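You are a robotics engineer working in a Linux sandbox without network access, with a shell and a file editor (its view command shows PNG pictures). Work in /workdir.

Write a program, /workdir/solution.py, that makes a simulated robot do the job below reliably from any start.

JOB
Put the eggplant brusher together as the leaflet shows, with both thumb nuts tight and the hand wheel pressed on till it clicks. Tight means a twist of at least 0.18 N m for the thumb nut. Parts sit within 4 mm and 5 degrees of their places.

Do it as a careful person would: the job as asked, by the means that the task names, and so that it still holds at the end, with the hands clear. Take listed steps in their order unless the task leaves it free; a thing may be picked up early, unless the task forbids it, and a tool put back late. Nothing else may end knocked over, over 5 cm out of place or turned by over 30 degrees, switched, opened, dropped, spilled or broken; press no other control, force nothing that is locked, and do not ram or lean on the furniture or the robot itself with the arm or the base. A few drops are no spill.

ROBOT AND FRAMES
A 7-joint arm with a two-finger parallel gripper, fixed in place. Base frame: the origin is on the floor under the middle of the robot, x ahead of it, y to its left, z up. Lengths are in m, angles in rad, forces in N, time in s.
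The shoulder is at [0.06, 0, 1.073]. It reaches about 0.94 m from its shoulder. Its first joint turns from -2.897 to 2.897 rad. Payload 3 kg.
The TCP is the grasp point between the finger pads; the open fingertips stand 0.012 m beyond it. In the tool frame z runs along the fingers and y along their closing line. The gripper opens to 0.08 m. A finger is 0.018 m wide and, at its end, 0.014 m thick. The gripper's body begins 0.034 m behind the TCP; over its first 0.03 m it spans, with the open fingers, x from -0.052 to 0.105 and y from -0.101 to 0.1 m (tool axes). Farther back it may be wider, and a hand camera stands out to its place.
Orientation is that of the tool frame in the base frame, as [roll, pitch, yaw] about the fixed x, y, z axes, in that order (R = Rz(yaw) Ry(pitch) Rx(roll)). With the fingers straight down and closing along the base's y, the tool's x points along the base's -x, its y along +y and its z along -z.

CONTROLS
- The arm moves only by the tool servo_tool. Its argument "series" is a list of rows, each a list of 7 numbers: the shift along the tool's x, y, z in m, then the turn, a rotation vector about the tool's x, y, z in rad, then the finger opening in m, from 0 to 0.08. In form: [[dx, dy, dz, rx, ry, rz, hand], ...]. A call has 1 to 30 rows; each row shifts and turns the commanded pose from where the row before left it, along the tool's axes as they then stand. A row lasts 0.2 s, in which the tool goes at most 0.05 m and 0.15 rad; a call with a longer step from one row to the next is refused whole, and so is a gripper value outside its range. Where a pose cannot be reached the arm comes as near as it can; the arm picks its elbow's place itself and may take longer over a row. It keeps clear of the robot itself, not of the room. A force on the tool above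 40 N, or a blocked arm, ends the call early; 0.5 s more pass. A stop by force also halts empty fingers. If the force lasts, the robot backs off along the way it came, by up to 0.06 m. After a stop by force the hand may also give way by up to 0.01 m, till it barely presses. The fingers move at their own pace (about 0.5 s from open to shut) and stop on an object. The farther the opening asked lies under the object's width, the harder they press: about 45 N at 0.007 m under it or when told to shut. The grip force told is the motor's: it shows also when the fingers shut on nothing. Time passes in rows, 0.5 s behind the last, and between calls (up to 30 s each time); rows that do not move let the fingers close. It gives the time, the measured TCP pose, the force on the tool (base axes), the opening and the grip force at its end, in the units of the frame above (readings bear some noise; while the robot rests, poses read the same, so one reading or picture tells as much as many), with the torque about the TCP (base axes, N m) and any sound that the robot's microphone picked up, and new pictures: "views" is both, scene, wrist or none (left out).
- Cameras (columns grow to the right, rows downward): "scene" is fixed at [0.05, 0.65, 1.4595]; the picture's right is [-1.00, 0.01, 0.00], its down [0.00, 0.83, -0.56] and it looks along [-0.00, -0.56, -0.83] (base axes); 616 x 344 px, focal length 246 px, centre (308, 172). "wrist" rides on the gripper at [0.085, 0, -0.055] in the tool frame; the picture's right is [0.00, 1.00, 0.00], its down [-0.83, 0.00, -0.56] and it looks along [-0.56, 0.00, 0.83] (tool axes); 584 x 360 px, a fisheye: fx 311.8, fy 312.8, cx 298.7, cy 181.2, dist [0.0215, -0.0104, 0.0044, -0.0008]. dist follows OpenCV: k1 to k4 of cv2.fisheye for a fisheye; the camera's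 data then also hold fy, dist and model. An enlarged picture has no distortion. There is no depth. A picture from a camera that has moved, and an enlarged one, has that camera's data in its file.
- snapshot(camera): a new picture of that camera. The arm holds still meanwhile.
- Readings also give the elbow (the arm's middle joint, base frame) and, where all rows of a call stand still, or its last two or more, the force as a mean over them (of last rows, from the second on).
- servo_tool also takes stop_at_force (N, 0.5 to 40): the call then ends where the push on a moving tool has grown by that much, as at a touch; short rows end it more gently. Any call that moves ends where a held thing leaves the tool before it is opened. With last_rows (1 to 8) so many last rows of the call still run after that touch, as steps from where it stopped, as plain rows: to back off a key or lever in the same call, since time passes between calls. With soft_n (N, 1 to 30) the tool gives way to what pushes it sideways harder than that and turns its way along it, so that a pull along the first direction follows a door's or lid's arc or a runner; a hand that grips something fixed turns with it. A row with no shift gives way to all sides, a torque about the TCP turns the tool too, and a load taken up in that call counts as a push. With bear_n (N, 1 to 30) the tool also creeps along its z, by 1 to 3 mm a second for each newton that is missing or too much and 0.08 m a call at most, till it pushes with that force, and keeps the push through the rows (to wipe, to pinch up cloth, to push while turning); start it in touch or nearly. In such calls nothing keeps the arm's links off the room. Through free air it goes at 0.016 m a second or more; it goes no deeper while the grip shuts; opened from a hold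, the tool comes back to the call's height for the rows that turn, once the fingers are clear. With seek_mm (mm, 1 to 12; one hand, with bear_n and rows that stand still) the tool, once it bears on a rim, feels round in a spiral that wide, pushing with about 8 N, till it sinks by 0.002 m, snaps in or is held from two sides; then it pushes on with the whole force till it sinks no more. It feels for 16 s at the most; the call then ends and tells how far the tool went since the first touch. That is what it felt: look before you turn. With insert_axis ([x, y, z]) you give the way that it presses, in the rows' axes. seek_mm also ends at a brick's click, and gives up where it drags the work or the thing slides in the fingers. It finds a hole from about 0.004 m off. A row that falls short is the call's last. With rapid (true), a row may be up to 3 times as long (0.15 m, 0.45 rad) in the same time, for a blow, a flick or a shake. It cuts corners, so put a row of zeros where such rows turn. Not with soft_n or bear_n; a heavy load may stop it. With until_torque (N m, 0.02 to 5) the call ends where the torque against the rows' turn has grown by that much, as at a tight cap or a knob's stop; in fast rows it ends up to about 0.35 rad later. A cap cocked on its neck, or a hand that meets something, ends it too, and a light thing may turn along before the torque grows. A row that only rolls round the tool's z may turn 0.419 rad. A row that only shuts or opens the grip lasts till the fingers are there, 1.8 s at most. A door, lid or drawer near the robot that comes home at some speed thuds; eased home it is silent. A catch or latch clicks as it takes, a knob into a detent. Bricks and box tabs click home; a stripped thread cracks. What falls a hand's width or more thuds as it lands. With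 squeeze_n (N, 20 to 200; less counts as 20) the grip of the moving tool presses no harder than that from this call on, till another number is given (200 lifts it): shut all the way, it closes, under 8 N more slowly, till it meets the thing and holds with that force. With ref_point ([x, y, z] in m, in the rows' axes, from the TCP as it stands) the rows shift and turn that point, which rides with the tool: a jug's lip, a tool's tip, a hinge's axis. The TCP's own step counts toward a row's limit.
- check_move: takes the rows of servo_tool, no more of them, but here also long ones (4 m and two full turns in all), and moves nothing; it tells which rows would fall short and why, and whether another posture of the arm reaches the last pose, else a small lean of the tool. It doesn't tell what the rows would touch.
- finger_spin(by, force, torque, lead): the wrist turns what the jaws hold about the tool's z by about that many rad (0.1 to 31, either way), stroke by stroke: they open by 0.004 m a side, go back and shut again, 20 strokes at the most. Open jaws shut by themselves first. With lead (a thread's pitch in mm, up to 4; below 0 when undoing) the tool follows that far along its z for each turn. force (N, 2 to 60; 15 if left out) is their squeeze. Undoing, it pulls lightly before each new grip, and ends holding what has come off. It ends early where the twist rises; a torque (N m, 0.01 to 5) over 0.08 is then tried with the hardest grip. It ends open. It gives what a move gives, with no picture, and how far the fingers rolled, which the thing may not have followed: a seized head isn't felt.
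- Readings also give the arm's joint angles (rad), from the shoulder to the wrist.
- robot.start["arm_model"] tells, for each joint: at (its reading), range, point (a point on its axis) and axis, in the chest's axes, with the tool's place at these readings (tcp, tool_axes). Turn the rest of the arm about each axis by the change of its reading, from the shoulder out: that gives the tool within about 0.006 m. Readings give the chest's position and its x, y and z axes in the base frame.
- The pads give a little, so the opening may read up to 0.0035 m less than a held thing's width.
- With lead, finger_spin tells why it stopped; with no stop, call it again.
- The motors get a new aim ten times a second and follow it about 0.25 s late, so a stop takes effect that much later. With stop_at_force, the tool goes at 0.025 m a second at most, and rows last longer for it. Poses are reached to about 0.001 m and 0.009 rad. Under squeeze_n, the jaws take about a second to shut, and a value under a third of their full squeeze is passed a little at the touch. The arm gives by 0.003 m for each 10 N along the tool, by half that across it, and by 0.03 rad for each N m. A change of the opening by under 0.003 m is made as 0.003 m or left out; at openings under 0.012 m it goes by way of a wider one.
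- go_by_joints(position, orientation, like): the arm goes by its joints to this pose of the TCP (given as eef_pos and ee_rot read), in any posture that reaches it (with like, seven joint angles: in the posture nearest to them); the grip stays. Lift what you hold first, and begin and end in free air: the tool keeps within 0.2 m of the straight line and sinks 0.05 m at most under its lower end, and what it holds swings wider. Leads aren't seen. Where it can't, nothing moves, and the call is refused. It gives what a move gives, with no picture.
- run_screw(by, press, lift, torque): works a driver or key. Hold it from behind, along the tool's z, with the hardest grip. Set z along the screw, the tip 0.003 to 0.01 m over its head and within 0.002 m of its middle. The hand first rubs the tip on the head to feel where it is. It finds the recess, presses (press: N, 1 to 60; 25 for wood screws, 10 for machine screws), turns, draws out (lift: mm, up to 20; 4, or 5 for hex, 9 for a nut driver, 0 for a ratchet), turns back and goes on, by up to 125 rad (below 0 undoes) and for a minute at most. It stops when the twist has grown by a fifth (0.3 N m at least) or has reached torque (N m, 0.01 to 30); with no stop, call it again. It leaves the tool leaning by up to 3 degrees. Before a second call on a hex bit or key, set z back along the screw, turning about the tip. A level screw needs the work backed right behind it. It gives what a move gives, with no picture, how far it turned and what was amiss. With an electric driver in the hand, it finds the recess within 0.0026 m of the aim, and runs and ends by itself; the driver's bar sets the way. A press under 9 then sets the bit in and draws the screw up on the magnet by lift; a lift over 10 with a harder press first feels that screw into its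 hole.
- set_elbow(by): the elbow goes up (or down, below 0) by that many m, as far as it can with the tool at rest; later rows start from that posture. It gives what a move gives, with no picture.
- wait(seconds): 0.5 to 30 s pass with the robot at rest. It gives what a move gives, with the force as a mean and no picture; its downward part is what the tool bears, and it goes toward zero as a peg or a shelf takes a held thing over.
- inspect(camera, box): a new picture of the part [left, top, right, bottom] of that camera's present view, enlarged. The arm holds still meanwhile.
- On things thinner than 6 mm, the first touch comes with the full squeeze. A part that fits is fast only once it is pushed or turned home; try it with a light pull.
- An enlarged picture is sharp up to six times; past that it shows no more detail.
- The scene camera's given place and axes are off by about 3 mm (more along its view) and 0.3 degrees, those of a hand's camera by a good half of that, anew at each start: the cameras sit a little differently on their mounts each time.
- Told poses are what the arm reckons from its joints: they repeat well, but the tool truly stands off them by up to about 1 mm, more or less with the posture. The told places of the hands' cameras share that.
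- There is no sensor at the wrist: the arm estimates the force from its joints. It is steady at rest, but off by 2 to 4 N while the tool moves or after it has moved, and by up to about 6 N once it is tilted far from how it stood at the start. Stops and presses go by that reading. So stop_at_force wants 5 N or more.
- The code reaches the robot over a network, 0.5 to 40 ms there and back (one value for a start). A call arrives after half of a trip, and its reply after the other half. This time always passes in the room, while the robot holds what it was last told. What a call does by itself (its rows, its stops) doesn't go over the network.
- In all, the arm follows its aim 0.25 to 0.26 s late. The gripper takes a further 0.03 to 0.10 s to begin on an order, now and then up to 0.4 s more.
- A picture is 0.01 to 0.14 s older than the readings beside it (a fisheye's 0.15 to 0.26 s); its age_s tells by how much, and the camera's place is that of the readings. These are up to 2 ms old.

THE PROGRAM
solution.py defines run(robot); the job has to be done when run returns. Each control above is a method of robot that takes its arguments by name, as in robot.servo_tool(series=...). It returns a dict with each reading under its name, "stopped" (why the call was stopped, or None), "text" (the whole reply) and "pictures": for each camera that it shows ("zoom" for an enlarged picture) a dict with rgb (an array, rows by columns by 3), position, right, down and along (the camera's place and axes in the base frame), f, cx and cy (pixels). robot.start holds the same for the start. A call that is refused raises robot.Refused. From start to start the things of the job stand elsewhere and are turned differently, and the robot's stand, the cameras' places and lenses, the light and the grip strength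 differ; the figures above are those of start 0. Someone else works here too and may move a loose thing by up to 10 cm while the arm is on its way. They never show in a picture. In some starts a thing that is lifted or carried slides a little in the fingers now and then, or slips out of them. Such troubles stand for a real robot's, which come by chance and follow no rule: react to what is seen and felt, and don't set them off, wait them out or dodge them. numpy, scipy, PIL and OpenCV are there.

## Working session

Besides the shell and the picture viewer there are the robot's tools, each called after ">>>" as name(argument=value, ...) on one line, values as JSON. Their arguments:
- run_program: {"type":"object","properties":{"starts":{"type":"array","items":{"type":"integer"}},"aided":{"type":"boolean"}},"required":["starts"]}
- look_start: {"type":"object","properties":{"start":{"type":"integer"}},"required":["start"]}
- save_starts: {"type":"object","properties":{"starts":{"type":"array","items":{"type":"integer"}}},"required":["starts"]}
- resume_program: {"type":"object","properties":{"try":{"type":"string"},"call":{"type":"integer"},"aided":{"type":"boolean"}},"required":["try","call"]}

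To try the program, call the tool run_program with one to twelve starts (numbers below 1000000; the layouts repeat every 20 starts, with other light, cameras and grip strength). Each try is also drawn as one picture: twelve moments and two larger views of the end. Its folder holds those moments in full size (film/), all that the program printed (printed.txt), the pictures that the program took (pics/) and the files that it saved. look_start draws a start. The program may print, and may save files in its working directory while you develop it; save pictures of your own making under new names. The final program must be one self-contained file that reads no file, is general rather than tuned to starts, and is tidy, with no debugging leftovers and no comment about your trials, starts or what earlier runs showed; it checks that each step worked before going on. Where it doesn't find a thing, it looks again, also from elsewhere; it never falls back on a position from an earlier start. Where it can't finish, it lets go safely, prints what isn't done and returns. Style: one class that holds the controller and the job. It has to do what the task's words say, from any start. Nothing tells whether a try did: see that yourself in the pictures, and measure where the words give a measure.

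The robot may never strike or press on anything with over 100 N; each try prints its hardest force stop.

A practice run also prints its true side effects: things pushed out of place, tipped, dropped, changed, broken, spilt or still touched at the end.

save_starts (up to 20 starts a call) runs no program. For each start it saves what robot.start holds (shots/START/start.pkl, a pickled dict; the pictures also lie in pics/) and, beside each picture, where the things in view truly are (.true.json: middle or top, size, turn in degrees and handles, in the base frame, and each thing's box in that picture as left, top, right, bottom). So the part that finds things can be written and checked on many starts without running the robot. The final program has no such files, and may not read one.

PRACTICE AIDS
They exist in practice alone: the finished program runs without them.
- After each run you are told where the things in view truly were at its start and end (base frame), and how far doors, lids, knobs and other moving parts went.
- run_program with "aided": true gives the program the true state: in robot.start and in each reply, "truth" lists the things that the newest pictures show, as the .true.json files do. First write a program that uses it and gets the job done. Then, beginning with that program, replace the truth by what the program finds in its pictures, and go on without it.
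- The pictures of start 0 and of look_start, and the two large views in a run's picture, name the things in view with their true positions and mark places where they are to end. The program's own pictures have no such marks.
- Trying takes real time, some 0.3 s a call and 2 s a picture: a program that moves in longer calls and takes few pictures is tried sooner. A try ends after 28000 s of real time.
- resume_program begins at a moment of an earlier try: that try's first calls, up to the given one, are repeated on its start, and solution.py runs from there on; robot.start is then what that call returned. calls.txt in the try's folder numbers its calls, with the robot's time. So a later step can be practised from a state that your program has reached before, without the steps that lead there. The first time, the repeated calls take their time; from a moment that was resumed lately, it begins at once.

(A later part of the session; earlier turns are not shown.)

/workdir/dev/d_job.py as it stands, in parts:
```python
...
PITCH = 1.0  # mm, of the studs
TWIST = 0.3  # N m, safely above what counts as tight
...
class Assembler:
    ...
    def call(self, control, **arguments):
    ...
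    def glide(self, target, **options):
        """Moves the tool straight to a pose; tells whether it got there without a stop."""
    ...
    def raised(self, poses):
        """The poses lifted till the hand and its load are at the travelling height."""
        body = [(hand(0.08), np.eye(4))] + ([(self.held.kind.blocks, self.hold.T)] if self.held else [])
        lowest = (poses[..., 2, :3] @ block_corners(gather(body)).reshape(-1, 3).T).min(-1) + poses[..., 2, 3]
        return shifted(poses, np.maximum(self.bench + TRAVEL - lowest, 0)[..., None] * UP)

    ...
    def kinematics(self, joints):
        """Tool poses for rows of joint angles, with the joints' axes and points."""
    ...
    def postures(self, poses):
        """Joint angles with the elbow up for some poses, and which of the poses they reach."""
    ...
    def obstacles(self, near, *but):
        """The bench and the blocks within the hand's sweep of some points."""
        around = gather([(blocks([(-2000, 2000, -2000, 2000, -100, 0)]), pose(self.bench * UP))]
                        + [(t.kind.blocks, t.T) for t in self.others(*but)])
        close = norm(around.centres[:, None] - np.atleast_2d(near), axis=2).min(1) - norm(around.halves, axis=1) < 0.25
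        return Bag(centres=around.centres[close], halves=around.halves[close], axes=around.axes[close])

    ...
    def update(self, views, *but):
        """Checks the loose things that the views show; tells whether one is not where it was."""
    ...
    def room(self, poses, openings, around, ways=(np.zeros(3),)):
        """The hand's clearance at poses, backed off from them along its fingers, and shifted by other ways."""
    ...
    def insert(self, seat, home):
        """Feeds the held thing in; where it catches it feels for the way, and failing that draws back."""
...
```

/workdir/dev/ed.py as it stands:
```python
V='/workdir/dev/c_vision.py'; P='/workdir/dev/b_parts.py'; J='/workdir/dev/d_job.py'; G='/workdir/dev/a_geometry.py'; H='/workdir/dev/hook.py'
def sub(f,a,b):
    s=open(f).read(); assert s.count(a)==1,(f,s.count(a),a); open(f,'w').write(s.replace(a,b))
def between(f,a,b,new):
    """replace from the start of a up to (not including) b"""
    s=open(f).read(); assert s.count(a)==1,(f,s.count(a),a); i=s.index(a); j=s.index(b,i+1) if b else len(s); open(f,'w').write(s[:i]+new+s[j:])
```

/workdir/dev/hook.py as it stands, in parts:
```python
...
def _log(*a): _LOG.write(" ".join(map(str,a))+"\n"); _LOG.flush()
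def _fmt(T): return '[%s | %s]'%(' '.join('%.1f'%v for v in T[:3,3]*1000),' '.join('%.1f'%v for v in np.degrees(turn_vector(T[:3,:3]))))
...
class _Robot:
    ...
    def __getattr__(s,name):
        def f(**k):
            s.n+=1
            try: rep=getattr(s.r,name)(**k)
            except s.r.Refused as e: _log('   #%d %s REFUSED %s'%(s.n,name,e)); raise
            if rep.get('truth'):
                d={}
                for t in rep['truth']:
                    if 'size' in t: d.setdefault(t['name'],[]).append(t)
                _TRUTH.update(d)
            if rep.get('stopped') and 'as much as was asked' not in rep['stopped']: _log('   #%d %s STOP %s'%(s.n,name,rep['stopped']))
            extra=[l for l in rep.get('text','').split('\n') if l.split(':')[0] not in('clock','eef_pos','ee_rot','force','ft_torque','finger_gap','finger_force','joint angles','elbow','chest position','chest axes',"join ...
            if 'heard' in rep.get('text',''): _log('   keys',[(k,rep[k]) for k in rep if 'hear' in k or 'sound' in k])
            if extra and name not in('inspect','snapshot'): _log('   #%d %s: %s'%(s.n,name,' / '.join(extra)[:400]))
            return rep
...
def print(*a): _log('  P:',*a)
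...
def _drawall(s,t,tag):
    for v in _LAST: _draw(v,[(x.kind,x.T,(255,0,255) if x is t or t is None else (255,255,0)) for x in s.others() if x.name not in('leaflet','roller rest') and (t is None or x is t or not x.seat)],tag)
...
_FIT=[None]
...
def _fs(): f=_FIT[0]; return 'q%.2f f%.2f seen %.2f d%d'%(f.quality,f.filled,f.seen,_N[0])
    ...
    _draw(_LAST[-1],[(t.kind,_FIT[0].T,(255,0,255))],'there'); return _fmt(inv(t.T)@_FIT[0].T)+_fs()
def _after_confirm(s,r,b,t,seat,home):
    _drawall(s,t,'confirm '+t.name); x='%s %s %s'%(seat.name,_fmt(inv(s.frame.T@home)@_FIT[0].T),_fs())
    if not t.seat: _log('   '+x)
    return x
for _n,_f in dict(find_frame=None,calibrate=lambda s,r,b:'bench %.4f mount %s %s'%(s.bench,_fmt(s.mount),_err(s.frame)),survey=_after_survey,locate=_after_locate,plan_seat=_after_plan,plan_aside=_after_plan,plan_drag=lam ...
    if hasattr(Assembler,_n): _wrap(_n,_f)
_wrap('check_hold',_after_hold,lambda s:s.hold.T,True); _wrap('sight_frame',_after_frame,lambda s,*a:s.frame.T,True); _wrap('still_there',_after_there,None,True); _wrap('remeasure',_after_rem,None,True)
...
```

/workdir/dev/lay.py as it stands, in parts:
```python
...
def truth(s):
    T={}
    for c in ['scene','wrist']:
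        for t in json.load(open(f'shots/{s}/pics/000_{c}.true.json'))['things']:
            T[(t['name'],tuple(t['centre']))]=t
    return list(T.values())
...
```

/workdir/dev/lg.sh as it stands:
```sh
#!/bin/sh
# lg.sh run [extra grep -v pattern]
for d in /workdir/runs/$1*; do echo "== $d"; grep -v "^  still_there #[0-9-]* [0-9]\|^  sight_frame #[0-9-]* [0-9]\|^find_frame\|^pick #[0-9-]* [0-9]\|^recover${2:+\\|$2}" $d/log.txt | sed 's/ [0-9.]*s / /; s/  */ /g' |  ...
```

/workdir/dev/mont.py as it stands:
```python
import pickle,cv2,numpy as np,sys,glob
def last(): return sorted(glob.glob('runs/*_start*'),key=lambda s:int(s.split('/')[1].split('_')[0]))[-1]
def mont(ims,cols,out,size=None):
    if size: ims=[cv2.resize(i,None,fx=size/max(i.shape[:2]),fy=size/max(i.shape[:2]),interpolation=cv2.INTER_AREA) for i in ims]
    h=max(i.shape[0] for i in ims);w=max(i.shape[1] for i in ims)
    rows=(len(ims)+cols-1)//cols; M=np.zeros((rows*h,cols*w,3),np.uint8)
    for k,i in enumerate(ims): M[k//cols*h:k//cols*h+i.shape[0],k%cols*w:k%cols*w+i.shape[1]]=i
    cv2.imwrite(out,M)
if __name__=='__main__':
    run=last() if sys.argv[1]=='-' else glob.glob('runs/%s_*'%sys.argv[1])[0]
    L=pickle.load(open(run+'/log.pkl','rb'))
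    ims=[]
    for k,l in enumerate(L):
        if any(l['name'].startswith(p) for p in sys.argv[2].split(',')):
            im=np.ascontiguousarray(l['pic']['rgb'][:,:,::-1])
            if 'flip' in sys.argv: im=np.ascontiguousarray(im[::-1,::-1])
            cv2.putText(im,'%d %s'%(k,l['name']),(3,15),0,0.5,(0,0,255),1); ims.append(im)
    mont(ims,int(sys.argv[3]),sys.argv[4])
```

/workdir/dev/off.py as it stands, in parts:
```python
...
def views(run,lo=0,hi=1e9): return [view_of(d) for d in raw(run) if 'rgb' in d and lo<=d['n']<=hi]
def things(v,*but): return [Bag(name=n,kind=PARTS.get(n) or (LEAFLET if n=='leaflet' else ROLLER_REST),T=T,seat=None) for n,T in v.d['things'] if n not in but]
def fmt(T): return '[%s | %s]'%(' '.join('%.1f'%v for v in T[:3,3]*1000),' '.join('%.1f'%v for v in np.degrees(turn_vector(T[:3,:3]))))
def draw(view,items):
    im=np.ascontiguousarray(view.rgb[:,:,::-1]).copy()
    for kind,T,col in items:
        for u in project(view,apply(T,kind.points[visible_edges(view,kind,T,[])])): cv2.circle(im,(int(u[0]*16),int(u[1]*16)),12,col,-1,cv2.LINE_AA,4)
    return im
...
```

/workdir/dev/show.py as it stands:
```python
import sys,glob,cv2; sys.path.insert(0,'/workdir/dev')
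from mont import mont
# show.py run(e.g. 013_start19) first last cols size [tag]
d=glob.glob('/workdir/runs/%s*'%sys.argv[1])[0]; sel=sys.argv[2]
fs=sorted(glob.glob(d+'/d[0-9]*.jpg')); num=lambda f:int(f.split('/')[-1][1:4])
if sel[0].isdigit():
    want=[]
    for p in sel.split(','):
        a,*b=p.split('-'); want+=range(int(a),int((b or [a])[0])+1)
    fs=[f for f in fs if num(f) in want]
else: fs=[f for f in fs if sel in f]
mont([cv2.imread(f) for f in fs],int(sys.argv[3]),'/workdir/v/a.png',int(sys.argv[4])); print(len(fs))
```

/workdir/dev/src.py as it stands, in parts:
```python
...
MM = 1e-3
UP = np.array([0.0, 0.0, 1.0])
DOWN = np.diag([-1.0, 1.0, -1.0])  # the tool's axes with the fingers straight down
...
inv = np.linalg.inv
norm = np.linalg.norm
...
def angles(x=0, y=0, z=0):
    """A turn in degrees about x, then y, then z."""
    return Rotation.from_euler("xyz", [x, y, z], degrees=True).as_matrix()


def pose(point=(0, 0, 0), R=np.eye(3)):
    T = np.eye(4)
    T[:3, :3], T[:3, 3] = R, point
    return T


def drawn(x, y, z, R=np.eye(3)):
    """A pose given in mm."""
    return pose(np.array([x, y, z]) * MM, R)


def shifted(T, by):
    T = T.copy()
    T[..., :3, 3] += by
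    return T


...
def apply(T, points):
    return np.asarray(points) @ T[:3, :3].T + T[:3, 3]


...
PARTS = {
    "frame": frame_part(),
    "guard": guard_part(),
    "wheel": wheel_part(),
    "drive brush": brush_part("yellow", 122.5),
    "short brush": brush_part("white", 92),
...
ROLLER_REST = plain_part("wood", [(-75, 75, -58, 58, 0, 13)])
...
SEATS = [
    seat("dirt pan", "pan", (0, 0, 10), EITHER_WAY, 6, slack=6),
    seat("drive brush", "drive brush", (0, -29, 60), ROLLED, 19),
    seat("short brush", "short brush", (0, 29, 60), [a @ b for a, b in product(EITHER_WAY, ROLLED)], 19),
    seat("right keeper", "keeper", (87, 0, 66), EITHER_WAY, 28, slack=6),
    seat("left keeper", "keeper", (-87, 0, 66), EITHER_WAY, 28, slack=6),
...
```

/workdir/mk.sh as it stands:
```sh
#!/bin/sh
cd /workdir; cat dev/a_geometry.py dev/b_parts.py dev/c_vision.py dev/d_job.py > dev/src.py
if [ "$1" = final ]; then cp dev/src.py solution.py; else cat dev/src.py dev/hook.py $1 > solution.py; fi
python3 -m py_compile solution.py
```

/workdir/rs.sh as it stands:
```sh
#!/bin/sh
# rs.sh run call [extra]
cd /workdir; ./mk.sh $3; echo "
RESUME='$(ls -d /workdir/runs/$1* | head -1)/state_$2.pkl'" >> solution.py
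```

View /workdir/v/a.png

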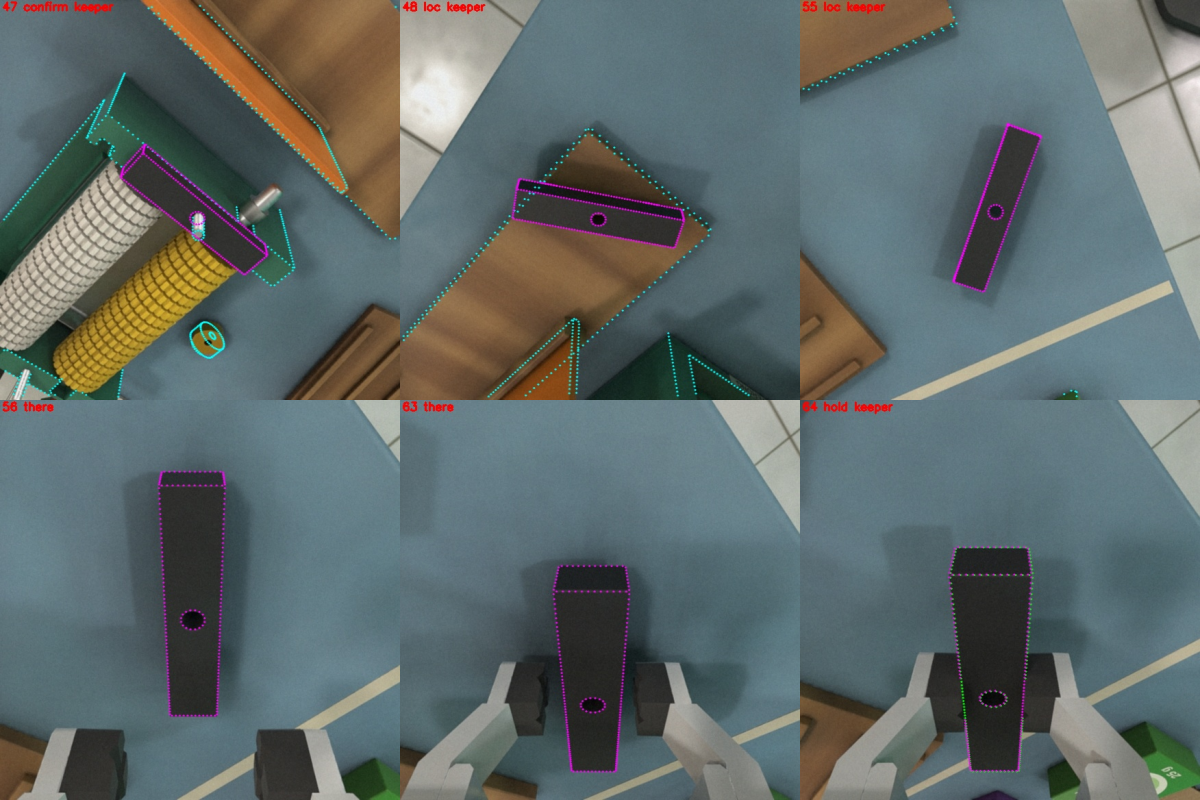

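```bash
cd /workdir && cat >> dev/off.py <<'E'
def load(run,n):
    d=pickle.load(open(glob.glob('/workdir/runs/%s*'%run)[0]+'/state_%d.pkl'%n,'rb')); st=pickle.load(open('/workdir/shots/0/start.pkl','rb'))
    a=Assembler(Bag(start=st)); d.pop('n')
    for t,(T,seat,home,dropped) in zip(a.things,d.pop('things')):
        t.T,t.home,t.dropped=T,home,dropped; t.seat=next((x for x in SEATS if x.name==seat),None)
        if t.seat: a.frame.kind.load.append((t.kind,home))
    a.leaflet.T=d.pop('leaflet'); a.fixtures=[Bag(name='roller rest',kind=ROLLER_REST,T=T) for T in d.pop('fixtures')]
    vars(a).update(d); return a
E
cat > dev/t1.py <<'E'
exec(open('/workdir/dev/off.py').read())
a=load('025_start223',374); s=SEATS[4]; t=[t for t in a.things if t.name=='keeper' and not t.seat][0]
print(a.shoulder, fmt(a.frame.T), np.round(a.arm['point'],3), a.arm['tcp'])
for g in a.frame.T@s.poses:
  for grip in (drawn(0,0,20.5,angles(z=90)@DOWN),drawn(0,0,20.5,angles(z=270)@DOWN)):
    p=(g@grip)[None]
    for q in (p,shifted(p,.036*UP),a.raised(p)):
        j,ok=a.postures(q); T=a.kinematics(j)[0]; print(np.round(q[0,:3,3],3),np.round(j[0],2),ok,'%.1f'%(norm(T[0,:3,3]-q[0,:3,3])*1000))
    print(a.room(p,np.array([.026]),a.obstacles(p[:,:3,3],t)))
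E
python3 dev/t1.py; for s in 224 225; do dev/lg.sh 025_start$s 'check_hold\|^locate.*err \[ *-*0\.\|finger_spin: \| P: ' 150 | grep -v "^confirm\|^insert" | sed -n '2,36p'; done
```

```text
[6.000e-02 1.000e-04 1.073e+00] [619.0 469.8 740.1 | -0.0 -0.1 -138.4] [[ 0.06   0.     0.   ]
 [ 0.06   0.     0.   ]
 [ 0.035 -0.053  0.31 ]
 [ 0.069  0.02   0.326]
 [ 0.227  0.358  0.203]
 [ 0.227  0.358  0.203]
 [ 0.264  0.438  0.096]] [0.2644, 0.4381, -0.0038]
[0.684 0.528 0.827] [ 0.7   1.46  0.    0.66 -0.    1.37  1.55] [False] 187.7
[0.684 0.528 0.863] [ 0.7   1.39 -0.    0.66 -0.    1.41  1.55] [False] 171.7
[0.684 0.528 0.902] [ 0.7   1.16 -0.    0.66 -0.    1.3   1.55] [False] 9.6
[0.00192999]
[0.684 0.528 0.827] [ 0.7   1.46  0.    0.66 -0.    1.37 -1.6 ] [False] 187.9
[0.684 0.528 0.863] [ 0.7   1.39 -0.    0.66 -0.    1.41 -1.6 ] [False] 172.0
[0.684 0.528 0.902] [ 0.7   1.16 -0.    0.66 -0.    1.3  -1.6 ] [False] 9.6
[0.00192999]
[0.684 0.528 0.827] [ 0.7   1.46  0.    0.66 -0.    1.37 -1.6 ] [False] 187.9
[0.684 0.528 0.863] [ 0.7   1.39 -0.    0.66 -0.    1.41 -1.6 ] [False] 172.0
[0.684 0.528 0.902] [ 0.7   1.16 -0.    0.66 -0.    1.3  -1.6 ] [False] 9.6
[0.00192999]
[0.684 0.528 0.827] [ 0.7   1.46  0.    0.66 -0.    1.37  1.55] [False] 187.7
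[0.684 0.528 0.863] [ 0.7   1.39 -0.    0.66 -0.    1.41  1.55] [False] 171.7
[0.684 0.528 0.902] [ 0.7   1.16 -0.    0.66 -0.    1.3   1.55] [False] 9.6
[0.00192999]
 #4 go_by_joints REFUSED it found no way there; nothing moved
 #8 go_by_joints REFUSED it found no way there; nothing moved
 #12 go_by_joints REFUSED it found no way there; nothing moved
calibrate #3-18 SETBACK the frame is not where it was
 #22 go_by_joints REFUSED it found no way there; nothing moved
 #29 go_by_joints REFUSED it found no way there; nothing moved
 #30 servo_tool: out of reach, approached as far as the arm can: row 13 (row 13: the arm would meet the robot's body; short by 0.034 m and 0.07 rad)
calibrate #35-54 bench 0.7404 mount [-0.9 0.8 5.0 | -0.2 0.1 0.1] err [ 0.1 -0.2 0.4]
survey #54-82 fra:0 gua:1 boa:8 whe:1 dri:0 sho:0 pan:1 kee:3 kee:1 nut:433 nut:1 pac:1 pac:1 d9
--- dirt pan try 0 at #82
plan_seat #89-89 pan cost 9 lean 0/0 at [ 0. 44. 20.] margin 12.0/8.0
--- drive brush try 0 at #123
plan_seat #130-130 drive brush cost 2 lean 0/0 at [0. 0. 3.] margin 8.0/8.0
--- short brush try 0 at #164
plan_seat #171-171 short brush cost 30 lean 10/0 at [0. 1. 6.] margin 8.0/3.6
--- right keeper try 0 at #205
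plan_seat #205-205 keeper none
plan_seat #205-205 keeper none
plan_seat #212-212 keeper none
plan_aside #212-212 keeper none
plan_drag #212-212 way [11. 10. 0.] lean 0
drag #212-222 
plan_seat #229-229 keeper none
plan_aside #229-229 keeper none
plan_drag #229-229 way [-3. 15. 0.] lean 0
drag #229-239 
plan_seat #246-246 keeper none
plan_aside #246-246 keeper none
plan_drag #246-246 way [-7. 13. 0.] lean 12
drag #246-256 
locate #256-263 keeper tilt 9.3 z -1.0 err [ 1.8 5.3 -8.7] d50
plan_seat #263-263 keeper none
plan_aside #263-263 keeper none
plan_drag #263-263 way [-15. 0. 0.] lean 12
drag #263-269 SETBACK the hand was stopped on its way
calibrate #6-25 bench 0.7397 mount [-0.2 -0.7 3.1 | 0.1 0.1 0.0] err [-1.2 -0.3 -0.3]
survey #25-35 fra:2 gua:1 boa:9 whe:2 dri:2 sho:2 pan:3 kee:2 kee:2 nut:2 nut:2 pac:2 pac:2 d3
--- dirt pan try 0 at #35
locate #35-42 pan tilt 0.0 z -0.9 err [-1.3 -0.4 -1.2] d5
plan_seat #42-42 pan cost 9 lean 0/0 at [ 0. 44. 20.] margin 12.0/8.0
--- drive brush try 0 at #76
plan_seat #83-83 drive brush cost 2 lean 0/0 at [0. 0. 3.] margin 8.0/8.0
--- short brush try 0 at #117
plan_seat #124-124 short brush cost 35 lean 10/0 at [0. 1. 6.] margin 8.0/3.6
--- right keeper try 0 at #158
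plan_seat #158-158 keeper cost 5 lean 1/0 at [ 0. 0. 20.] margin 12.0/8.0
plan_seat #158-158 keeper none
plan_seat #165-165 keeper cost 5 lean 0/0 at [ 0. 0. 20.] margin 12.0/8.0
--- left keeper try 0 at #199
locate #199-206 keeper tilt 90.0 z 8.5 err [-1.1 -0.7 -0.8] d45
plan_seat #206-206 keeper none
plan_aside #206-206 keeper none
plan_drag #206-206 way [-47. 17. 0.] lean 12
drag #206-216 
plan_seat #223-223 keeper none
plan_aside #223-223 keeper none
plan_drag #223-223 way [-28. 10. 0.] lean 0
drag #223-233 
locate #233-240 keeper tilt 90.0 z 8.0 err [-1.2 -1.1 -1.3] d51
plan_seat #240-240 keeper none
plan_aside #240-240 keeper none
plan_drag #240-240 way [ 11. -10. 0.] lean 0
drag #240-250 
plan_seat #257-257 keeper none
plan_aside #257-257 keeper none
plan_drag #257-257 way [-14. 5. 0.] lean 0
drag #257-267 
locate #267-274 keeper tilt 90.0 z 7.8 err [-1.1 -0.8 -1.5] d57
plan_seat #274-274 keeper none
plan_aside #274-274 keeper none
```

```bash
cd /workdir && cat dev/lay.py; sed -n 1,45p dev/feas.py | cut -c1-220; python3 - <<'E'
import sys; sys.path.insert(0,'dev')
from lay import *
import numpy as np
for s in range(20):
    t=truth(s); f=t['brusher frame'][0] if isinstance(t,dict) else [x for x in t if x['name']=='brusher frame'][0]
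    print(s,f); break
E
```

```text
import pickle,json,numpy as np
def truth(s):
    T={}
    for c in ['scene','wrist']:
        for t in json.load(open(f'shots/{s}/pics/000_{c}.true.json'))['things']:
            T[(t['name'],tuple(t['centre']))]=t
    return list(T.values())
if __name__=='__main__':
  names=set()
  for s in range(20):
    T=truth(s); names|={(t['name'],tuple(t.get('size',()))) for t in T}
    print(s,' | '.join('%s %.2f %.2f %d'%(t['name'].split()[-1][:5] if 'brush' not in t['name'].split()[-1] else t['name'][:5],*t['centre'][:2],t['yaw'])+('*' if t['name'] in('thumb nut','bearing keeper') and t['foot_top_z'][0]>0.742 else '')+(' T%d'%t['tilt'] if t['tilt'] not in(0,90) else '') for t in T if t['name'].split()[-1] in('frame','pan','brush','keeper','guard','nut','wheel')))
  print(sorted(names))
import sys,itertools,time; sys.path.insert(0,'dev')
from vis import *
from lay import truth
D=np.radians
def rz(a): return turn([0,0,a])
def ry(a): return turn([0,a,0])
def rx(a): return turn([a,0,0])
DOWN=np.diag([-1.,1,-1])
def blocks(*rows):
    r=np.array(rows,float).reshape(-1,3,2)*MM
    return r.mean(2),np.abs(r[...,1]-r[...,0])/2
def hand_blocks(gap):
    g=gap/MM/2; rows=[(-20,20,-102,102,-115,-35),(-53,-20,-17,17,-90,-45),(20,75,-7,7,-105,-68),(72,111,-16,16,-92,-48),(-45,45,-45,45,-170,-95)]
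    for s in(1,-1): rows+=[(-9,9,s*g,s*(g+14),-10,10),(-10,10,s*(g+4),s*(g+21),-20,-10),(-11,11,s*(g+8),s*(g+27),-36,-20)]
    return blocks(*rows)
BULK={'frame':[(-96,96,-70,70,0,15),(78,96,-70,70,0,74),(-96,-78,-70,70,0,74),(84,90,-3,3,74,102),(-90,-84,-3,3,74,102)],
'pan':[(-71,71,-45,45,0,22)],'short':[(-75,75,-21,21,-12,12),(-75,75,-12,12,-21,21),(-92,92,-5,5,-5,5)],'drive':[(-75,75,-21,21,-12,12),(-75,75,-12,12,-21,21),(-92,123,-7,7,-7,7)],
'keeper':[(-9,9,-45,45,0,20)],'nut':[(-12,12,-12,12,0,16)],'wheel':[(0,19,-25,25,-25,27)],'guard':[(-83,83,-3,3,0,85)],'board':[(-165,165,-47,47,0,8),(-15,95,23,39,0,24)],'rest':[(-58,58,-75,75,0,13)]}
def obst(items):
    C=[];R=[];H=[]
    for k,T in items:
        c,h=blocks(*BULK[k]); C+=list(apply(T,c));H+=list(h);R+=[T[:3,:3]]*len(c)
    C.append([0,0,0.64]);H.append([2,2,0.1]);R.append(np.eye(3))
    return np.array(C),np.array(R),np.array(H)
def clearance(Ts,hb,ob):
    C,Rb,H=ob; c,h=hb; Ra=Ts[:,:3,:3]
    R=np.einsum('nji,mjk->nmki',Ra,Rb)
    E=np.broadcast_to(np.eye(3),R.shape)
    X=np.cross(E[:,:,:,None],R[:,:,None]).reshape(*R.shape[:2],9,3)
    L=unit(np.concatenate([E,R,X],2))
    t=np.einsum('nji,nmj->nmi',Ra,C[None]-Ts[:,None,:3,3])
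    sep=np.abs((L*t[:,:,None]).sum(-1)[...,None]-L@c.T)-np.abs(L)@h.T-(np.abs(L@R.transpose(0,1,3,2))*H[None,:,None]).sum(-1)[...,None]
    sep=np.where((np.abs(L).sum(-1)>0.5)[...,None],sep,-1)
    return sep.max(2).min((1,2))
SH=np.array([0.06,0,1.073])
def reach(Ts):
    z=Ts[:,:3,2]; F=Ts[:,:3,3]-0.207*z-SH; e=unit(F-z*(F*z).sum(1,keepdims=True))
    q7=np.arctan2((np.cross(e,-Ts[:,:3,0])*z).sum(1),(e*-Ts[:,:3,0]).sum(1)); q7=(q7+0.785+np.pi)%(2*np.pi)-np.pi
    return 0.7194-np.linalg.norm(F-0.088*e,axis=1), 2.86-np.abs(q7)
def G(p,yaw,tilt,roll=0): return pose(np.array(p)*MM,rz(D(yaw))@rx(D(roll))@ry(D(tilt))@DOWN)
P=itertools.product; TI=(0,10,-10,20,-20,30,-30,45,-45,60,-60)
FAM={'pan':([(G((x,s*44,z),y,t),abs(t)+abs(x)/3) for x,s,z,y,t in P((0,20,-20,40,-40),(1,-1),(17,19),(0,180),TI)],0.016),
'short':([(G((x,0,4),y,t),abs(t)+abs(x)/2) for x,y,t in P((0,20,-20),(0,180),TI)],0.052),
'keeper':([(G((0,x,17),y,t),abs(t)+abs(x)) for x,y,t in P((0,12,-12,24,-24,36,-36),(90,270),TI)],0.03),
'nut':([(G((0,0,z),y,t),abs(t)*3+z-14) for z,y,t in P((14,19),range(15,360,30),TI)],0.036),
0 {'name': 'brusher frame', 'centre': [0.619, 0.464, 0.791], 'size': [0.192, 0.14, 0.102], 'yaw': -39.0, 'tilt': 0, 'foot_top_z': [0.74, 0.842], 'box': [390, 92, 534, 249]}
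```

```bash
cd /workdir && cat > dev/t1.py <<'E'
exec(open('/workdir/dev/off.py').read())
from lay import truth
for s in range(20):
    T=truth(s); f=[x for x in T if x['name']=='brusher frame']
    st=pickle.load(open('shots/%d/start.pkl'%s,'rb')); sh=np.array(st['chest position'])+st['arm_model']['point'][1]
    if not f: print(s,'no frame'); continue
    F=pose((*f[0]['centre'][:2],.74),angles(z=f[0]['yaw']))
    r=lambda p: norm((apply(F,np.array(p)*MM)-sh)[:2])
    g=[x for x in T if x['name']=='splash guard']
    print(s,np.round(sh,3),'yaw',f[0]['yaw'],'c %.3f studs %.3f %.3f wheel %.3f guard %.3f'%(r((0,0,0)),r((87,0,0)),r((-87,0,0)),r((125,-29,0)),r((0,60,0))), g and np.round(apply(inv(F),g[0]['centre'])[:2]*1000))
E
python3 dev/t1.py
```

```text
0 [ 0.06  -0.     1.073] yaw -39.0 c 0.727 studs 0.749 0.715 wheel 0.734 guard 0.786 [  66. -145.]
1 [0.06  0.    1.073] yaw -53.0 c 0.765 studs 0.774 0.765 wheel 0.753 guard 0.824 [ 143. -129.]
2 [ 0.06  -0.     1.073] yaw -42.0 c 0.580 studs 0.606 0.566 wheel 0.595 guard 0.639 [  84. -152.]
3 [ 0.06  -0.     1.073] yaw -138.0 c 0.730 studs 0.643 0.817 wheel 0.605 guard 0.735 [152.  41.]
4 [0.06  0.    1.073] yaw -54.0 c 0.747 studs 0.744 0.761 wheel 0.717 guard 0.807 [ 130. -178.]
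5 [0.06  0.    1.073] yaw -50.0 c 0.687 studs 0.703 0.681 wheel 0.686 guard 0.746 [ 111. -138.]
6 [0.06  0.    1.073] yaw -134.0 c 0.665 studs 0.688 0.653 wheel 0.674 guard 0.724 [ 114. -209.]
7 [0.06  0.    1.073] yaw -85.0 c 0.655 studs 0.683 0.639 wheel 0.672 guard 0.714 [  91. -125.]
8 [0.06  0.    1.073] yaw -51.0 c 0.731 studs 0.732 0.740 wheel 0.707 guard 0.791 [ 140. -150.]
9 [ 0.06  -0.     1.073] yaw 126.0 c 0.666 studs 0.673 0.670 wheel 0.708 guard 0.606 [-125.   99.]
10 [ 0.06  -0.     1.073] yaw -169.0 c 0.591 studs 0.515 0.669 wheel 0.468 guard 0.621 [176.  95.]
11 [0.06  0.    1.073] yaw -55.0 c 0.676 studs 0.687 0.676 wheel 0.667 guard 0.736 [ 111. -117.]
12 [0.06  0.    1.073] yaw -43.0 c 0.760 studs 0.788 0.741 wheel 0.776 guard 0.818 [  74. -182.]
13 [0.06  0.    1.073] yaw -49.0 c 0.705 studs 0.716 0.704 wheel 0.696 guard 0.765 [ 101. -111.]
14 [0.06  0.    1.073] yaw -132.0 c 0.629 studs 0.545 0.714 wheel 0.500 guard 0.646 [144.  78.]
15 [0.06  0.    1.073] yaw -49.0 c 0.620 studs 0.626 0.627 wheel 0.603 guard 0.680 [ 119. -138.]
16 [0.06  0.    1.073] yaw -56.0 c 0.690 studs 0.685 0.705 wheel 0.658 guard 0.750 [ 126. -143.]
17 [0.06  0.    1.073] yaw -43.0 c 0.727 studs 0.729 0.735 wheel 0.705 guard 0.787 [  84. -150.]
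18 [ 0.06  -0.     1.073] yaw -46.0 c 0.623 studs 0.656 0.601 wheel 0.648 guard 0.680 [  91. -162.]
19 [0.06  0.    1.073] yaw -95.0 c 0.628 studs 0.648 0.619 wheel 0.633 guard 0.687 [  93. -143.]
```

```bash
cd /workdir && cat > dev/t1.py <<'E'
import glob,cv2,sys; sys.path.insert(0,'dev')
from mont import mont
ims=[]
for run,ns in(('025_start224',(39,41,44,50)),('025_start225',(45,48,51,57)),('025_start223',(111,112,114,117))):
    for n in ns: ims.append(cv2.imread(glob.glob('runs/%s/d%03d*'%(run,n))[0]))
mont(ims,4,'v/a.png',340)
E
grep "^locate" runs/025_start224/log.txt | sed -n 4,8p | cut -c1-100;  grep "^locate #5[0-6]" runs/025_start223/log.txt | cut -c1-100; python3 dev/t1.py
```

```text
locate #205-212 1.8s keeper tilt 0.0 z 7.2 err [ 0.3  0.5 -0.5] d41
locate #222-229 1.9s keeper tilt 0.0 z 6.8 err [ 0.9 -0.1 -0.9] d44
locate #239-246 2.0s keeper tilt 0.0 z 6.8 err [ 0.5  0.2 -0.8] d47
locate #256-263 2.0s keeper tilt 9.3 z -1.0 err [ 1.8  5.3 -8.7] d50
locate #271-278 1.9s keeper tilt 0.0 z 7.5 err [ 0.  -0.2 -0.1] d53
locate #504-511 1.2s keeper tilt 90.0 z 7.3 err [ 0.5 -1.1 -1.5] d113
locate #521-528 2.0s keeper tilt 90.0 z 7.6 err [ 0.5 -0.1 -1.2] d116
locate #538-545 1.7s keeper tilt 90.0 z 7.6 err [-0.2 -0.4 -1.3] d119
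locate #555-562 1.3s keeper tilt 90.0 z 7.5 err [ 0.6 -0.7 -1.3] d122
```

View /workdir/v/a.png

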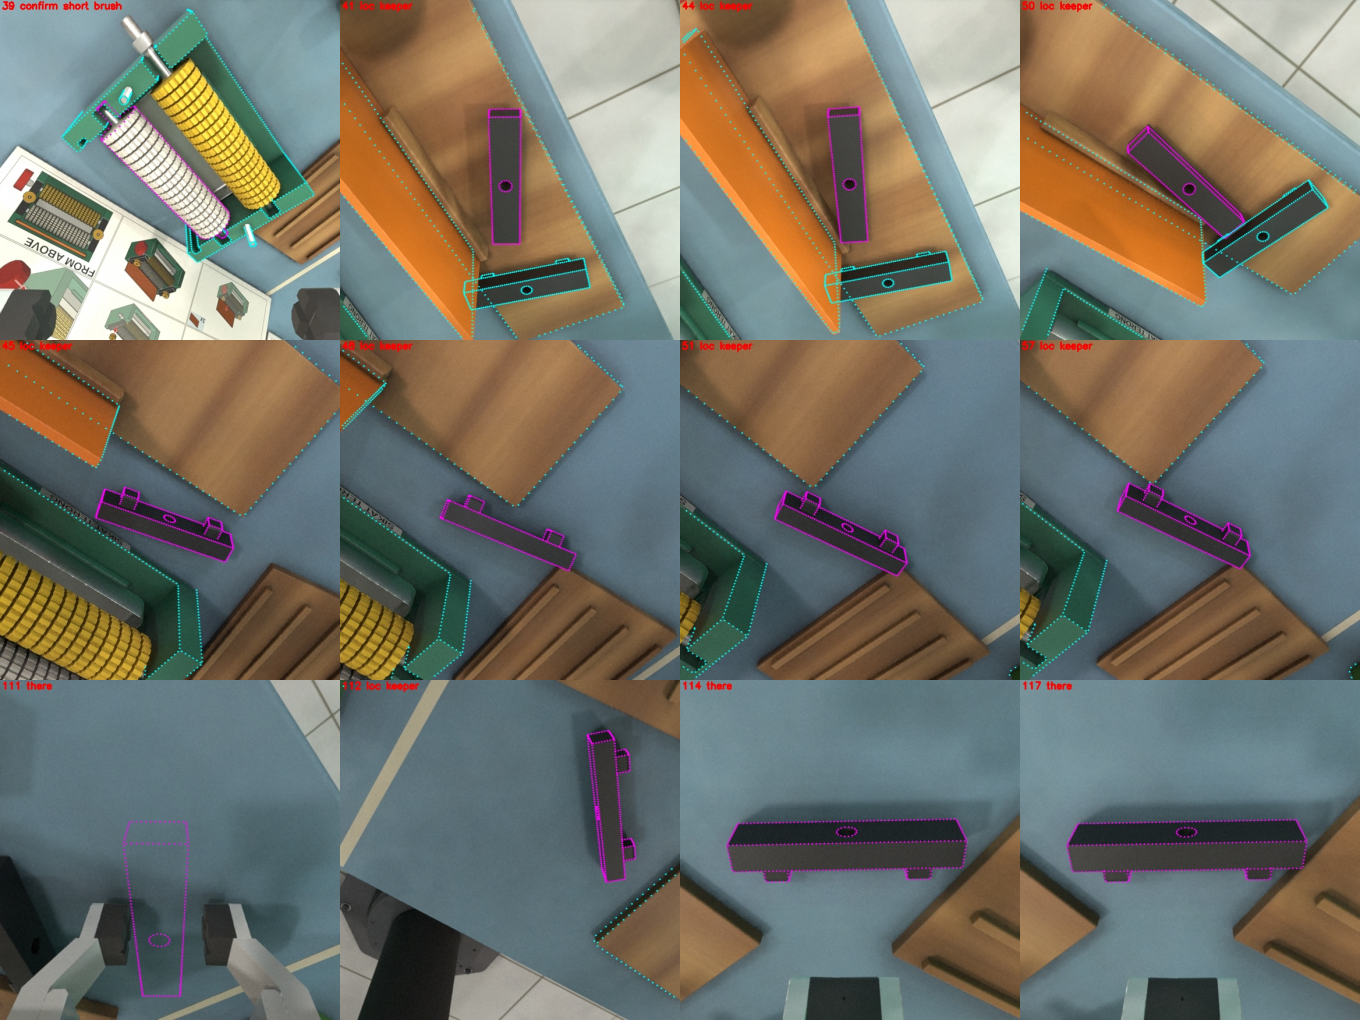

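```bash
cd /workdir && cat > dev/t1.py <<'E'
exec(open('/workdir/dev/off.py').read())
vs=views('025_start224',0,36)
for v in vs: print(v.d['n'],fmt(v.d['tool']),[ (n,fmt(T)) for n,T in v.d['things']])
ims=[draw(v,[(PARTS['frame'],T,(255,0,255)) for n,T in v.d['things'] if n=='frame']) for v in vs][:8]
vs=views('025_start226',377,390)
for v in vs:
    ims.append(draw(v,[(t.kind,t.T,(255,0,255)) for t in things(v) if t.name=='frame']))
v=views('025_start225',200,206)[0]; ims.append(draw(v,[(t.kind,t.T,(255,0,255)) for t in things(v) if t.name=='roller rest']))
print(v.d['truth']['roller rest'])
mont(ims,4,'v/a.png',330)
E
python3 dev/t1.py; head -3 runs/025_start224/log.txt; grep "remeasure\|confirm" runs/025_start226/log.txt | tail -5 | cut -c1-150
```

```text
3 [60.4 465.2 1249.2 | 123.5 -123.6 7.8] []
7 [-379.4 676.3 1020.0 | -114.5 120.4 18.1] [('frame', '[-357.9 832.4 743.0 | -0.0 -0.0 45.6]')]
11 [-337.6 678.4 1021.6 | -130.4 105.5 20.4] [('frame', '[-357.9 832.4 743.0 | -0.0 -0.0 45.6]')]
15 [-312.6 725.3 1043.3 | -149.2 91.1 11.2] [('frame', '[-357.9 832.4 743.0 | -0.0 -0.0 45.6]')]
18 [-233.0 750.7 1021.1 | -166.4 48.8 25.7] [('frame', '[-357.9 832.4 743.0 | -0.0 -0.0 45.6]')]
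21 [-10.8 594.0 1249.2 | -179.0 -10.2 -11.4] []
25 [-377.6 411.0 1247.7 | -163.1 -69.2 -10.5] []
28 [387.5 501.7 1248.7 | 170.0 -51.5 10.9] []
32 [-44.5 280.6 1249.8 | -174.6 -34.8 -11.0] []
35 [633.1 173.2 1249.0 | 140.8 -105.1 9.2] []
[{'name': 'roller rest', 'centre': [0.468, 0.478, 0.747], 'size': [0.116, 0.15, 0.013], 'yaw': -38.0, 'tilt': 0, 'foot_top_z': [0.74, 0.753]}]
find_frame #0-3 0.7s 
   #4 go_by_joints REFUSED it found no way there; nothing moved
   #8 go_by_joints REFUSED it found no way there; nothing moved
  File "solution.py", line 1443, in confirm
    self.confirm(thing, seat, home)
    if after and name in('locate','survey','confirm','still_there'): after(self,None,b,*a)
  File "solution.py", line 1655, in _after_confirm
    _drawall(s,t,'confirm '+t.name); x='%s %s %s'%(seat.name,_fmt(inv(s.frame.T@home)@_FIT[0].T),_fs())
```

View /workdir/v/a.png

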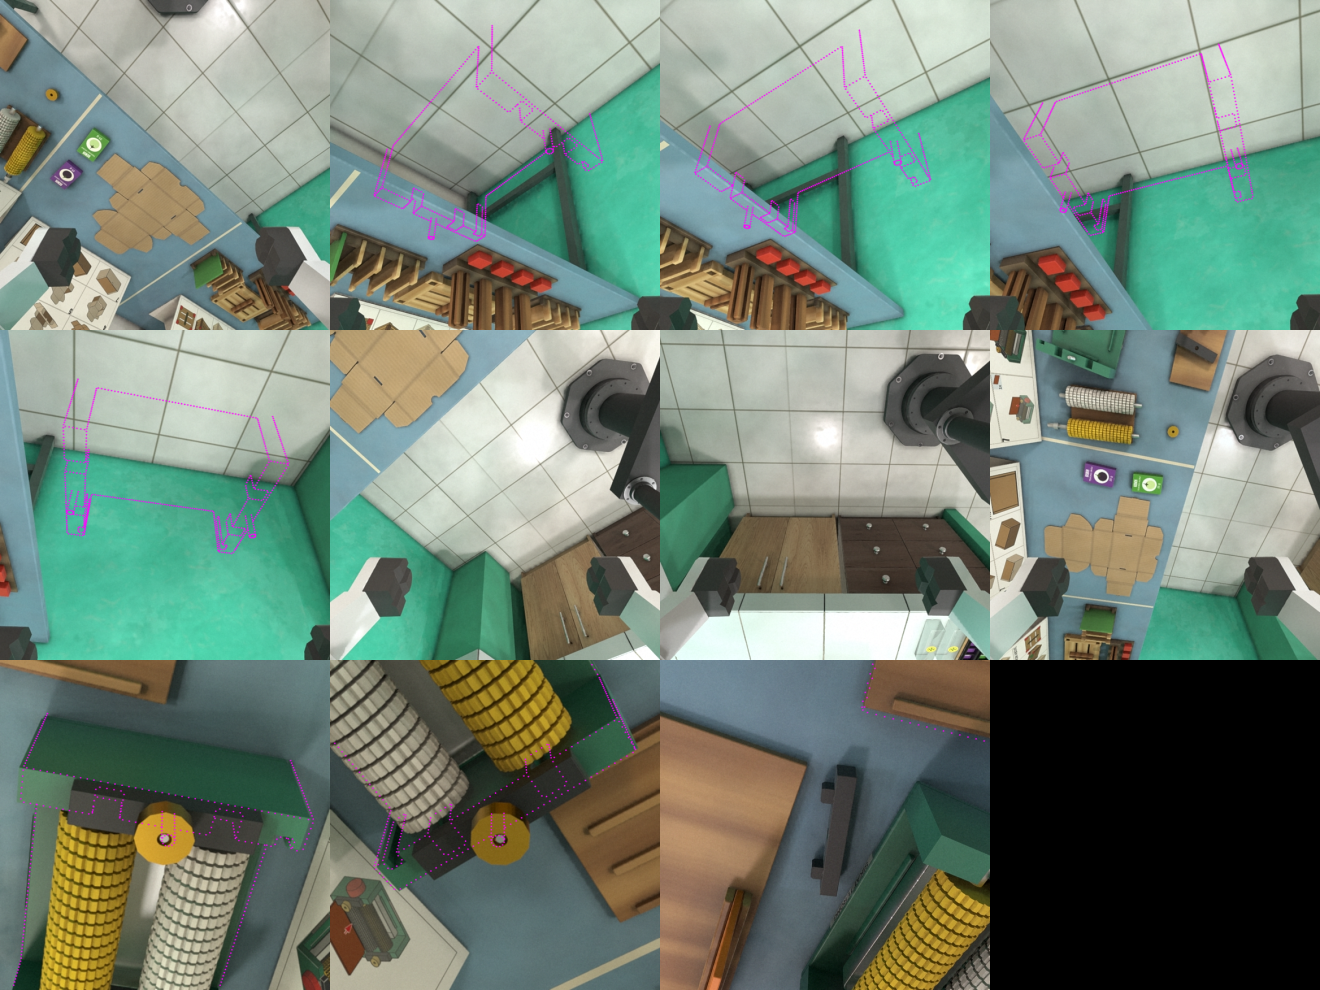

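```bash
cd /workdir && python3 - <<'E'
exec(open('dev/ed.py').read())
sub(H,'''            if 'heard' in rep.get('text',''): _log('   keys',[(k,rep[k]) for k in rep if 'hear' in k or 'sound' in k])
''','''            if name=='finger_spin': extra+=['j %s z %.4f gap %.1f'%(np.round(rep['joint angles'],2),rep['eef_pos'][2],rep['finger_gap']*1000)]+[l for l in rep['text'].split('\\n') if l.startswith('joints allow')]
''')
between(H,"def _after_confirm","for _n,_f in dict(","""def _after_confirm(s,r,b,t,seat,home):
    if s.frame.T is None: return ''
    _drawall(s,t,'confirm '+t.name); x='%s %s %s'%(seat.name,_fmt(inv(s.frame.T@home)@_FIT[0].T),_fs())
    if not t.seat: _log('   '+x)
    return x
""")
E
grep -h "keys" runs/025*/log.txt | head -3; ls runs/025_start222/*.pkl; grep -- "^--- \(hand\|splash\)" -A14 runs/025_start222/log.txt | grep -v "still_there\|check_hold" | cut -c1-150
cat > dev/x_spin.py <<'E'

def _tighten(self, seat):
    nut, self.held = self.held, None
    _log('start j',np.round(self.state['joint angles'],2))
    for _ in range(7):
        stopped = self.call("finger_spin", by=31, lead=PITCH, torque=TWIST)
        self.aim, self.opening = self.tool, self.state["finger_gap"]
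        if 'torque' in str(stopped): break
        if stopped:
            self.glide(self.aim @ pose(R=angles(z=-90))); _log('rolled',np.round(self.state['joint angles'],2))
    raise SystemError
Assembler.tighten=_tighten
E
./rs.sh 025_start221 269 dev/x_spin.py
```

```text
   keys [('heard', 'snap')]
runs/025_start222/state_114.pkl
runs/025_start222/state_155.pkl
runs/025_start222/state_173.pkl
runs/025_start222/state_191.pkl
runs/025_start222/state_209.pkl
runs/025_start222/state_227.pkl
runs/025_start222/state_245.pkl
runs/025_start222/state_286.pkl
runs/025_start222/state_32.pkl
runs/025_start222/state_389.pkl
runs/025_start222/state_435.pkl
runs/025_start222/state_442.pkl
runs/025_start222/state_466.pkl
runs/025_start222/state_512.pkl
runs/025_start222/state_554.pkl
runs/025_start222/state_73.pkl
runs/025_start222/views.pkl
runs/025_start222/log.txt:--- hand wheel try 0 at #512
runs/025_start222/log.txt:--- splash guard try 0 at #554grep: -A14: No such file or directory
```

>>> resume_program(try="025_start221", call=269, aided=true)

```text
start 221: the program ran to its end; ended at 623 s after 54 calls; force stops 0; side effects: none; picture: runs/026_start221/film.png
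truly, at the start (base frame, m): brusher frame middle [0.695, 0.426, 0.791], turned -53.0 degrees; dirt pan middle [0.835, 0.281, 0.751], turned 63.0 degrees; drive brush middle [0.504, 0.562, 0.769], turned -62.0 degrees; short brush middle [0.522, 0.495, 0.769], turned -62.0 degrees; bearing keeper middle [0.527, 0.335, 0.758], turned 144.0 degrees; bearing keeper middle [0.432, 0.401, 0.75], turned -135.0 degrees; splash guard middle [0.678, 0.234, 0.79], turned -42.0 degrees; thumb nut middle [0.529, 0.191, 0.748], turned 116.0 degrees; thumb nut middle [0.618, 0.225, 0.756], turned 143.0 degrees; hand wheel middle [0.736, 0.137, 0.775], turned -132.0 degrees; seed packet middle [0.326, 0.544, 0.749], turned -41.0 degrees; roller rest middle [0.506, 0.525, 0.747], turned -62.0 degrees; brown mailer right inner wall middle [0.282, 0.623, 0.741], turned to -0.0 degrees (shut 90.0, open 0.0); seed packet middle [0.418, 0.636, 0.749], turned -48.0 degrees; brown mailer right wall top middle [0.259, 0.646, 0.741], turned to -0.0 degrees (shut 90.0, open 0.0); brown mailer right front ear middle [0.171, 0.624, 0.741], turned to -0.0 degrees (shut 90.0, open 0.0)
truly, at the end (base frame, m): brusher frame middle [0.695, 0.426, 0.791], turned -53.0 degrees; dirt pan middle [0.695, 0.426, 0.761], turned -53.0 degrees; drive brush middle [0.681, 0.395, 0.801], turned -143.0 degrees; short brush middle [0.718, 0.443, 0.801], turned 37.0 degrees; bearing keeper middle [0.643, 0.496, 0.817], turned 127.0 degrees; bearing keeper middle [0.747, 0.356, 0.817], turned 127.0 degrees; splash guard middle [0.678, 0.234, 0.79], turned -42.0 degrees; thumb nut middle [0.747, 0.356, 0.835], turned -74.0 degrees; thumb nut middle [0.618, 0.225, 0.756], turned 143.0 degrees; hand wheel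 middle [0.736, 0.137, 0.775], turned -132.0 degrees; fittings board middle [0.641, 0.226, 0.752], turned -42.0 degrees; brusher leaflet middle [0.856, 0.583, 0.873], turned -50.0 degrees; roller rest middle [0.506, 0.525, 0.747], turned -62.0 degrees; seed packet middle [0.418, 0.636, 0.749], turned -48.0 degrees
truly, parts that move: brown mailer right inner wall turns from 90 (shut) to 0 (open) degrees: -0 at the start, -0 to -0 on the way, 0 at the end; brown mailer right wall top turns from 90 (shut) to 0 (open) degrees: -0 at the start, -0 to 0.1 on the way, 0.1 at the end; brown mailer right front ear turns from 90 (shut) to 0 (open) degrees: -0 at the start, -0 to -0 on the way, -0 at the end; brown mailer right back ear turns from 90 (shut) to 0 (open) degrees: 0 at the start, 0 to 0 on the way, -0 at the end; brown mailer right outer wall turns from 90 (shut) to 0 (open) degrees: -0 at the start, -0 to -0 on the way, -0 at the end; brown mailer back wall turns from 90 (shut) to 0 (open) degrees: -0 at the start, -0 to -0 on the way, 0 at the end; brown mailer right lid wing turns from 90 (shut) to 0 (open) degrees: 0 at the start, 0 to 0 on the way, -0 at the end
               ~~~~~~^^^^^^^^
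  File "solution.py", line 1509, in fit_part
    self.tighten(seat)
    ~~~~~~~~~~~~^^^^^^
  File "solution.py", line 1707, in _tighten
    raise SystemError
SystemError
```

```bash
cd /workdir && ls -d runs/026*; dev/lg.sh 026 'check_hold' 250 | grep -v "File\|~\|\^" | tail -22
```

```text
runs/026_start221
plan_seat #287-287 nut cost 5 lean 0/0 at [ 0. 0. 16.] margin 12.0/8.0
plan_seat #287-287 nut cost 32 lean 2/0 at [ 0. 0. 19.] margin 12.0/8.0
locate #287-294 nut tilt 0.0 z -0.3 err [ 0.5 -0.5 -0.4] d6
plan_seat #294-294 nut cost 3 lean 0/0 at [ 0. 0. 16.] margin 12.0/8.0
 #319 servo_tool STOP stopped in row 3: it sank and bears again, or is held from two sides; the commanded pose is now the measured one
 #319 servo_tool: the tool went since the first touch: [-0.0021, -0.0016, -0.0091]
insert #317-320 short 4.0 force [0.6, -1.8, 1.4]
start j [ 0.16 1.07 0.54 1.09 -0.52 1.09 -3.27]
 #321 finger_spin: fingers rolled: 21.118 / strokes: 7 / j [ 0.62 1.01 -0.23 1.1 0.23 1.04 1.84] z 0.8460 gap 38.8
 #322 finger_spin: fingers rolled: 15.708 / strokes: 6 / j [ 0.61 1.02 -0.22 1.09 0.21 1.05 1.87] z 0.8438 gap 38.8
 #323 finger_spin STOP the twist at the wrist rose to the torque asked for
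 #323 finger_spin: fingers rolled: 1.1 / strokes: 2 / j [ 0.34 1.02 0.24 1.08 -0.23 1.05 -0.74] z 0.8439 gap 38.8
Traceback (most recent call last):
SystemError

calls 323 cpu 10
```

```bash
cd /workdir && grep -v "File\|~\|\^" runs/026*/log.txt | head -24 | cut -c1-200; python3 dev/show.py 026 9-12 4 330
```

```text
--- dirt pan try 0 at #269
--- drive brush try 0 at #269
--- short brush try 0 at #269
--- right keeper try 0 at #269
--- left keeper try 0 at #269
--- right thumb nut try 0 at #269
plan_seat #269-269 0.9s nut cost 11 lean 6/0 at [ 0.  0. 16.] margin 12.0/8.0
plan_seat #269-269 0.2s nut none
locate #269-276 2.3s nut tilt 0.0 z -0.6 err [ 0.2 -0.5 -0.7] d2
plan_seat #276-276 0.8s nut cost 5 lean 0/0 at [ 0.  0. 16.] margin 12.0/8.0
  still_there #279-281 0.1s [-0.0 0.4 -0.0 | -0.0 -0.0 -0.0]q0.75 f0.76 seen 1.00 d3
  remeasure #285-285 0.0s DENIED nut f-0.23 q0.49 seen 1.00
still_there #283-285 SETBACK the nut has been moved
pick #276-285 SETBACK the nut has been moved
  P: the nut has been moved
recover #285-287 0.0s 
--- right thumb nut try 1 at #287
plan_seat #287-287 0.6s nut cost 5 lean 0/0 at [ 0.  0. 16.] margin 12.0/8.0
plan_seat #287-287 0.2s nut cost 32 lean 2/0 at [ 0.  0. 19.] margin 12.0/8.0
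locate #287-294 2.4s nut tilt 0.0 z -0.3 err [ 0.5 -0.5 -0.4] d6
plan_seat #294-294 0.8s nut cost 3 lean 0/0 at [ 0.  0. 16.] margin 12.0/8.0
  still_there #297-299 0.1s [-0.7 0.2 -0.2 | -0.0 0.0 0.0]q0.73 f0.78 seen 1.00 d7
  still_there #301-303 0.1s [0.3 0.1 -0.2 | -0.0 0.0 0.0]q0.70 f0.78 seen 1.00 d8
  check_hold #305-307 0.1s gap 24.4 loose [-2.9 -0.6 1.7 | -0.1 -1.6 -0.0] q0.86 firm [-0.1 -0.5 -0.1 | -0.1 -0.0 0.0] q0.71 d9
4
```

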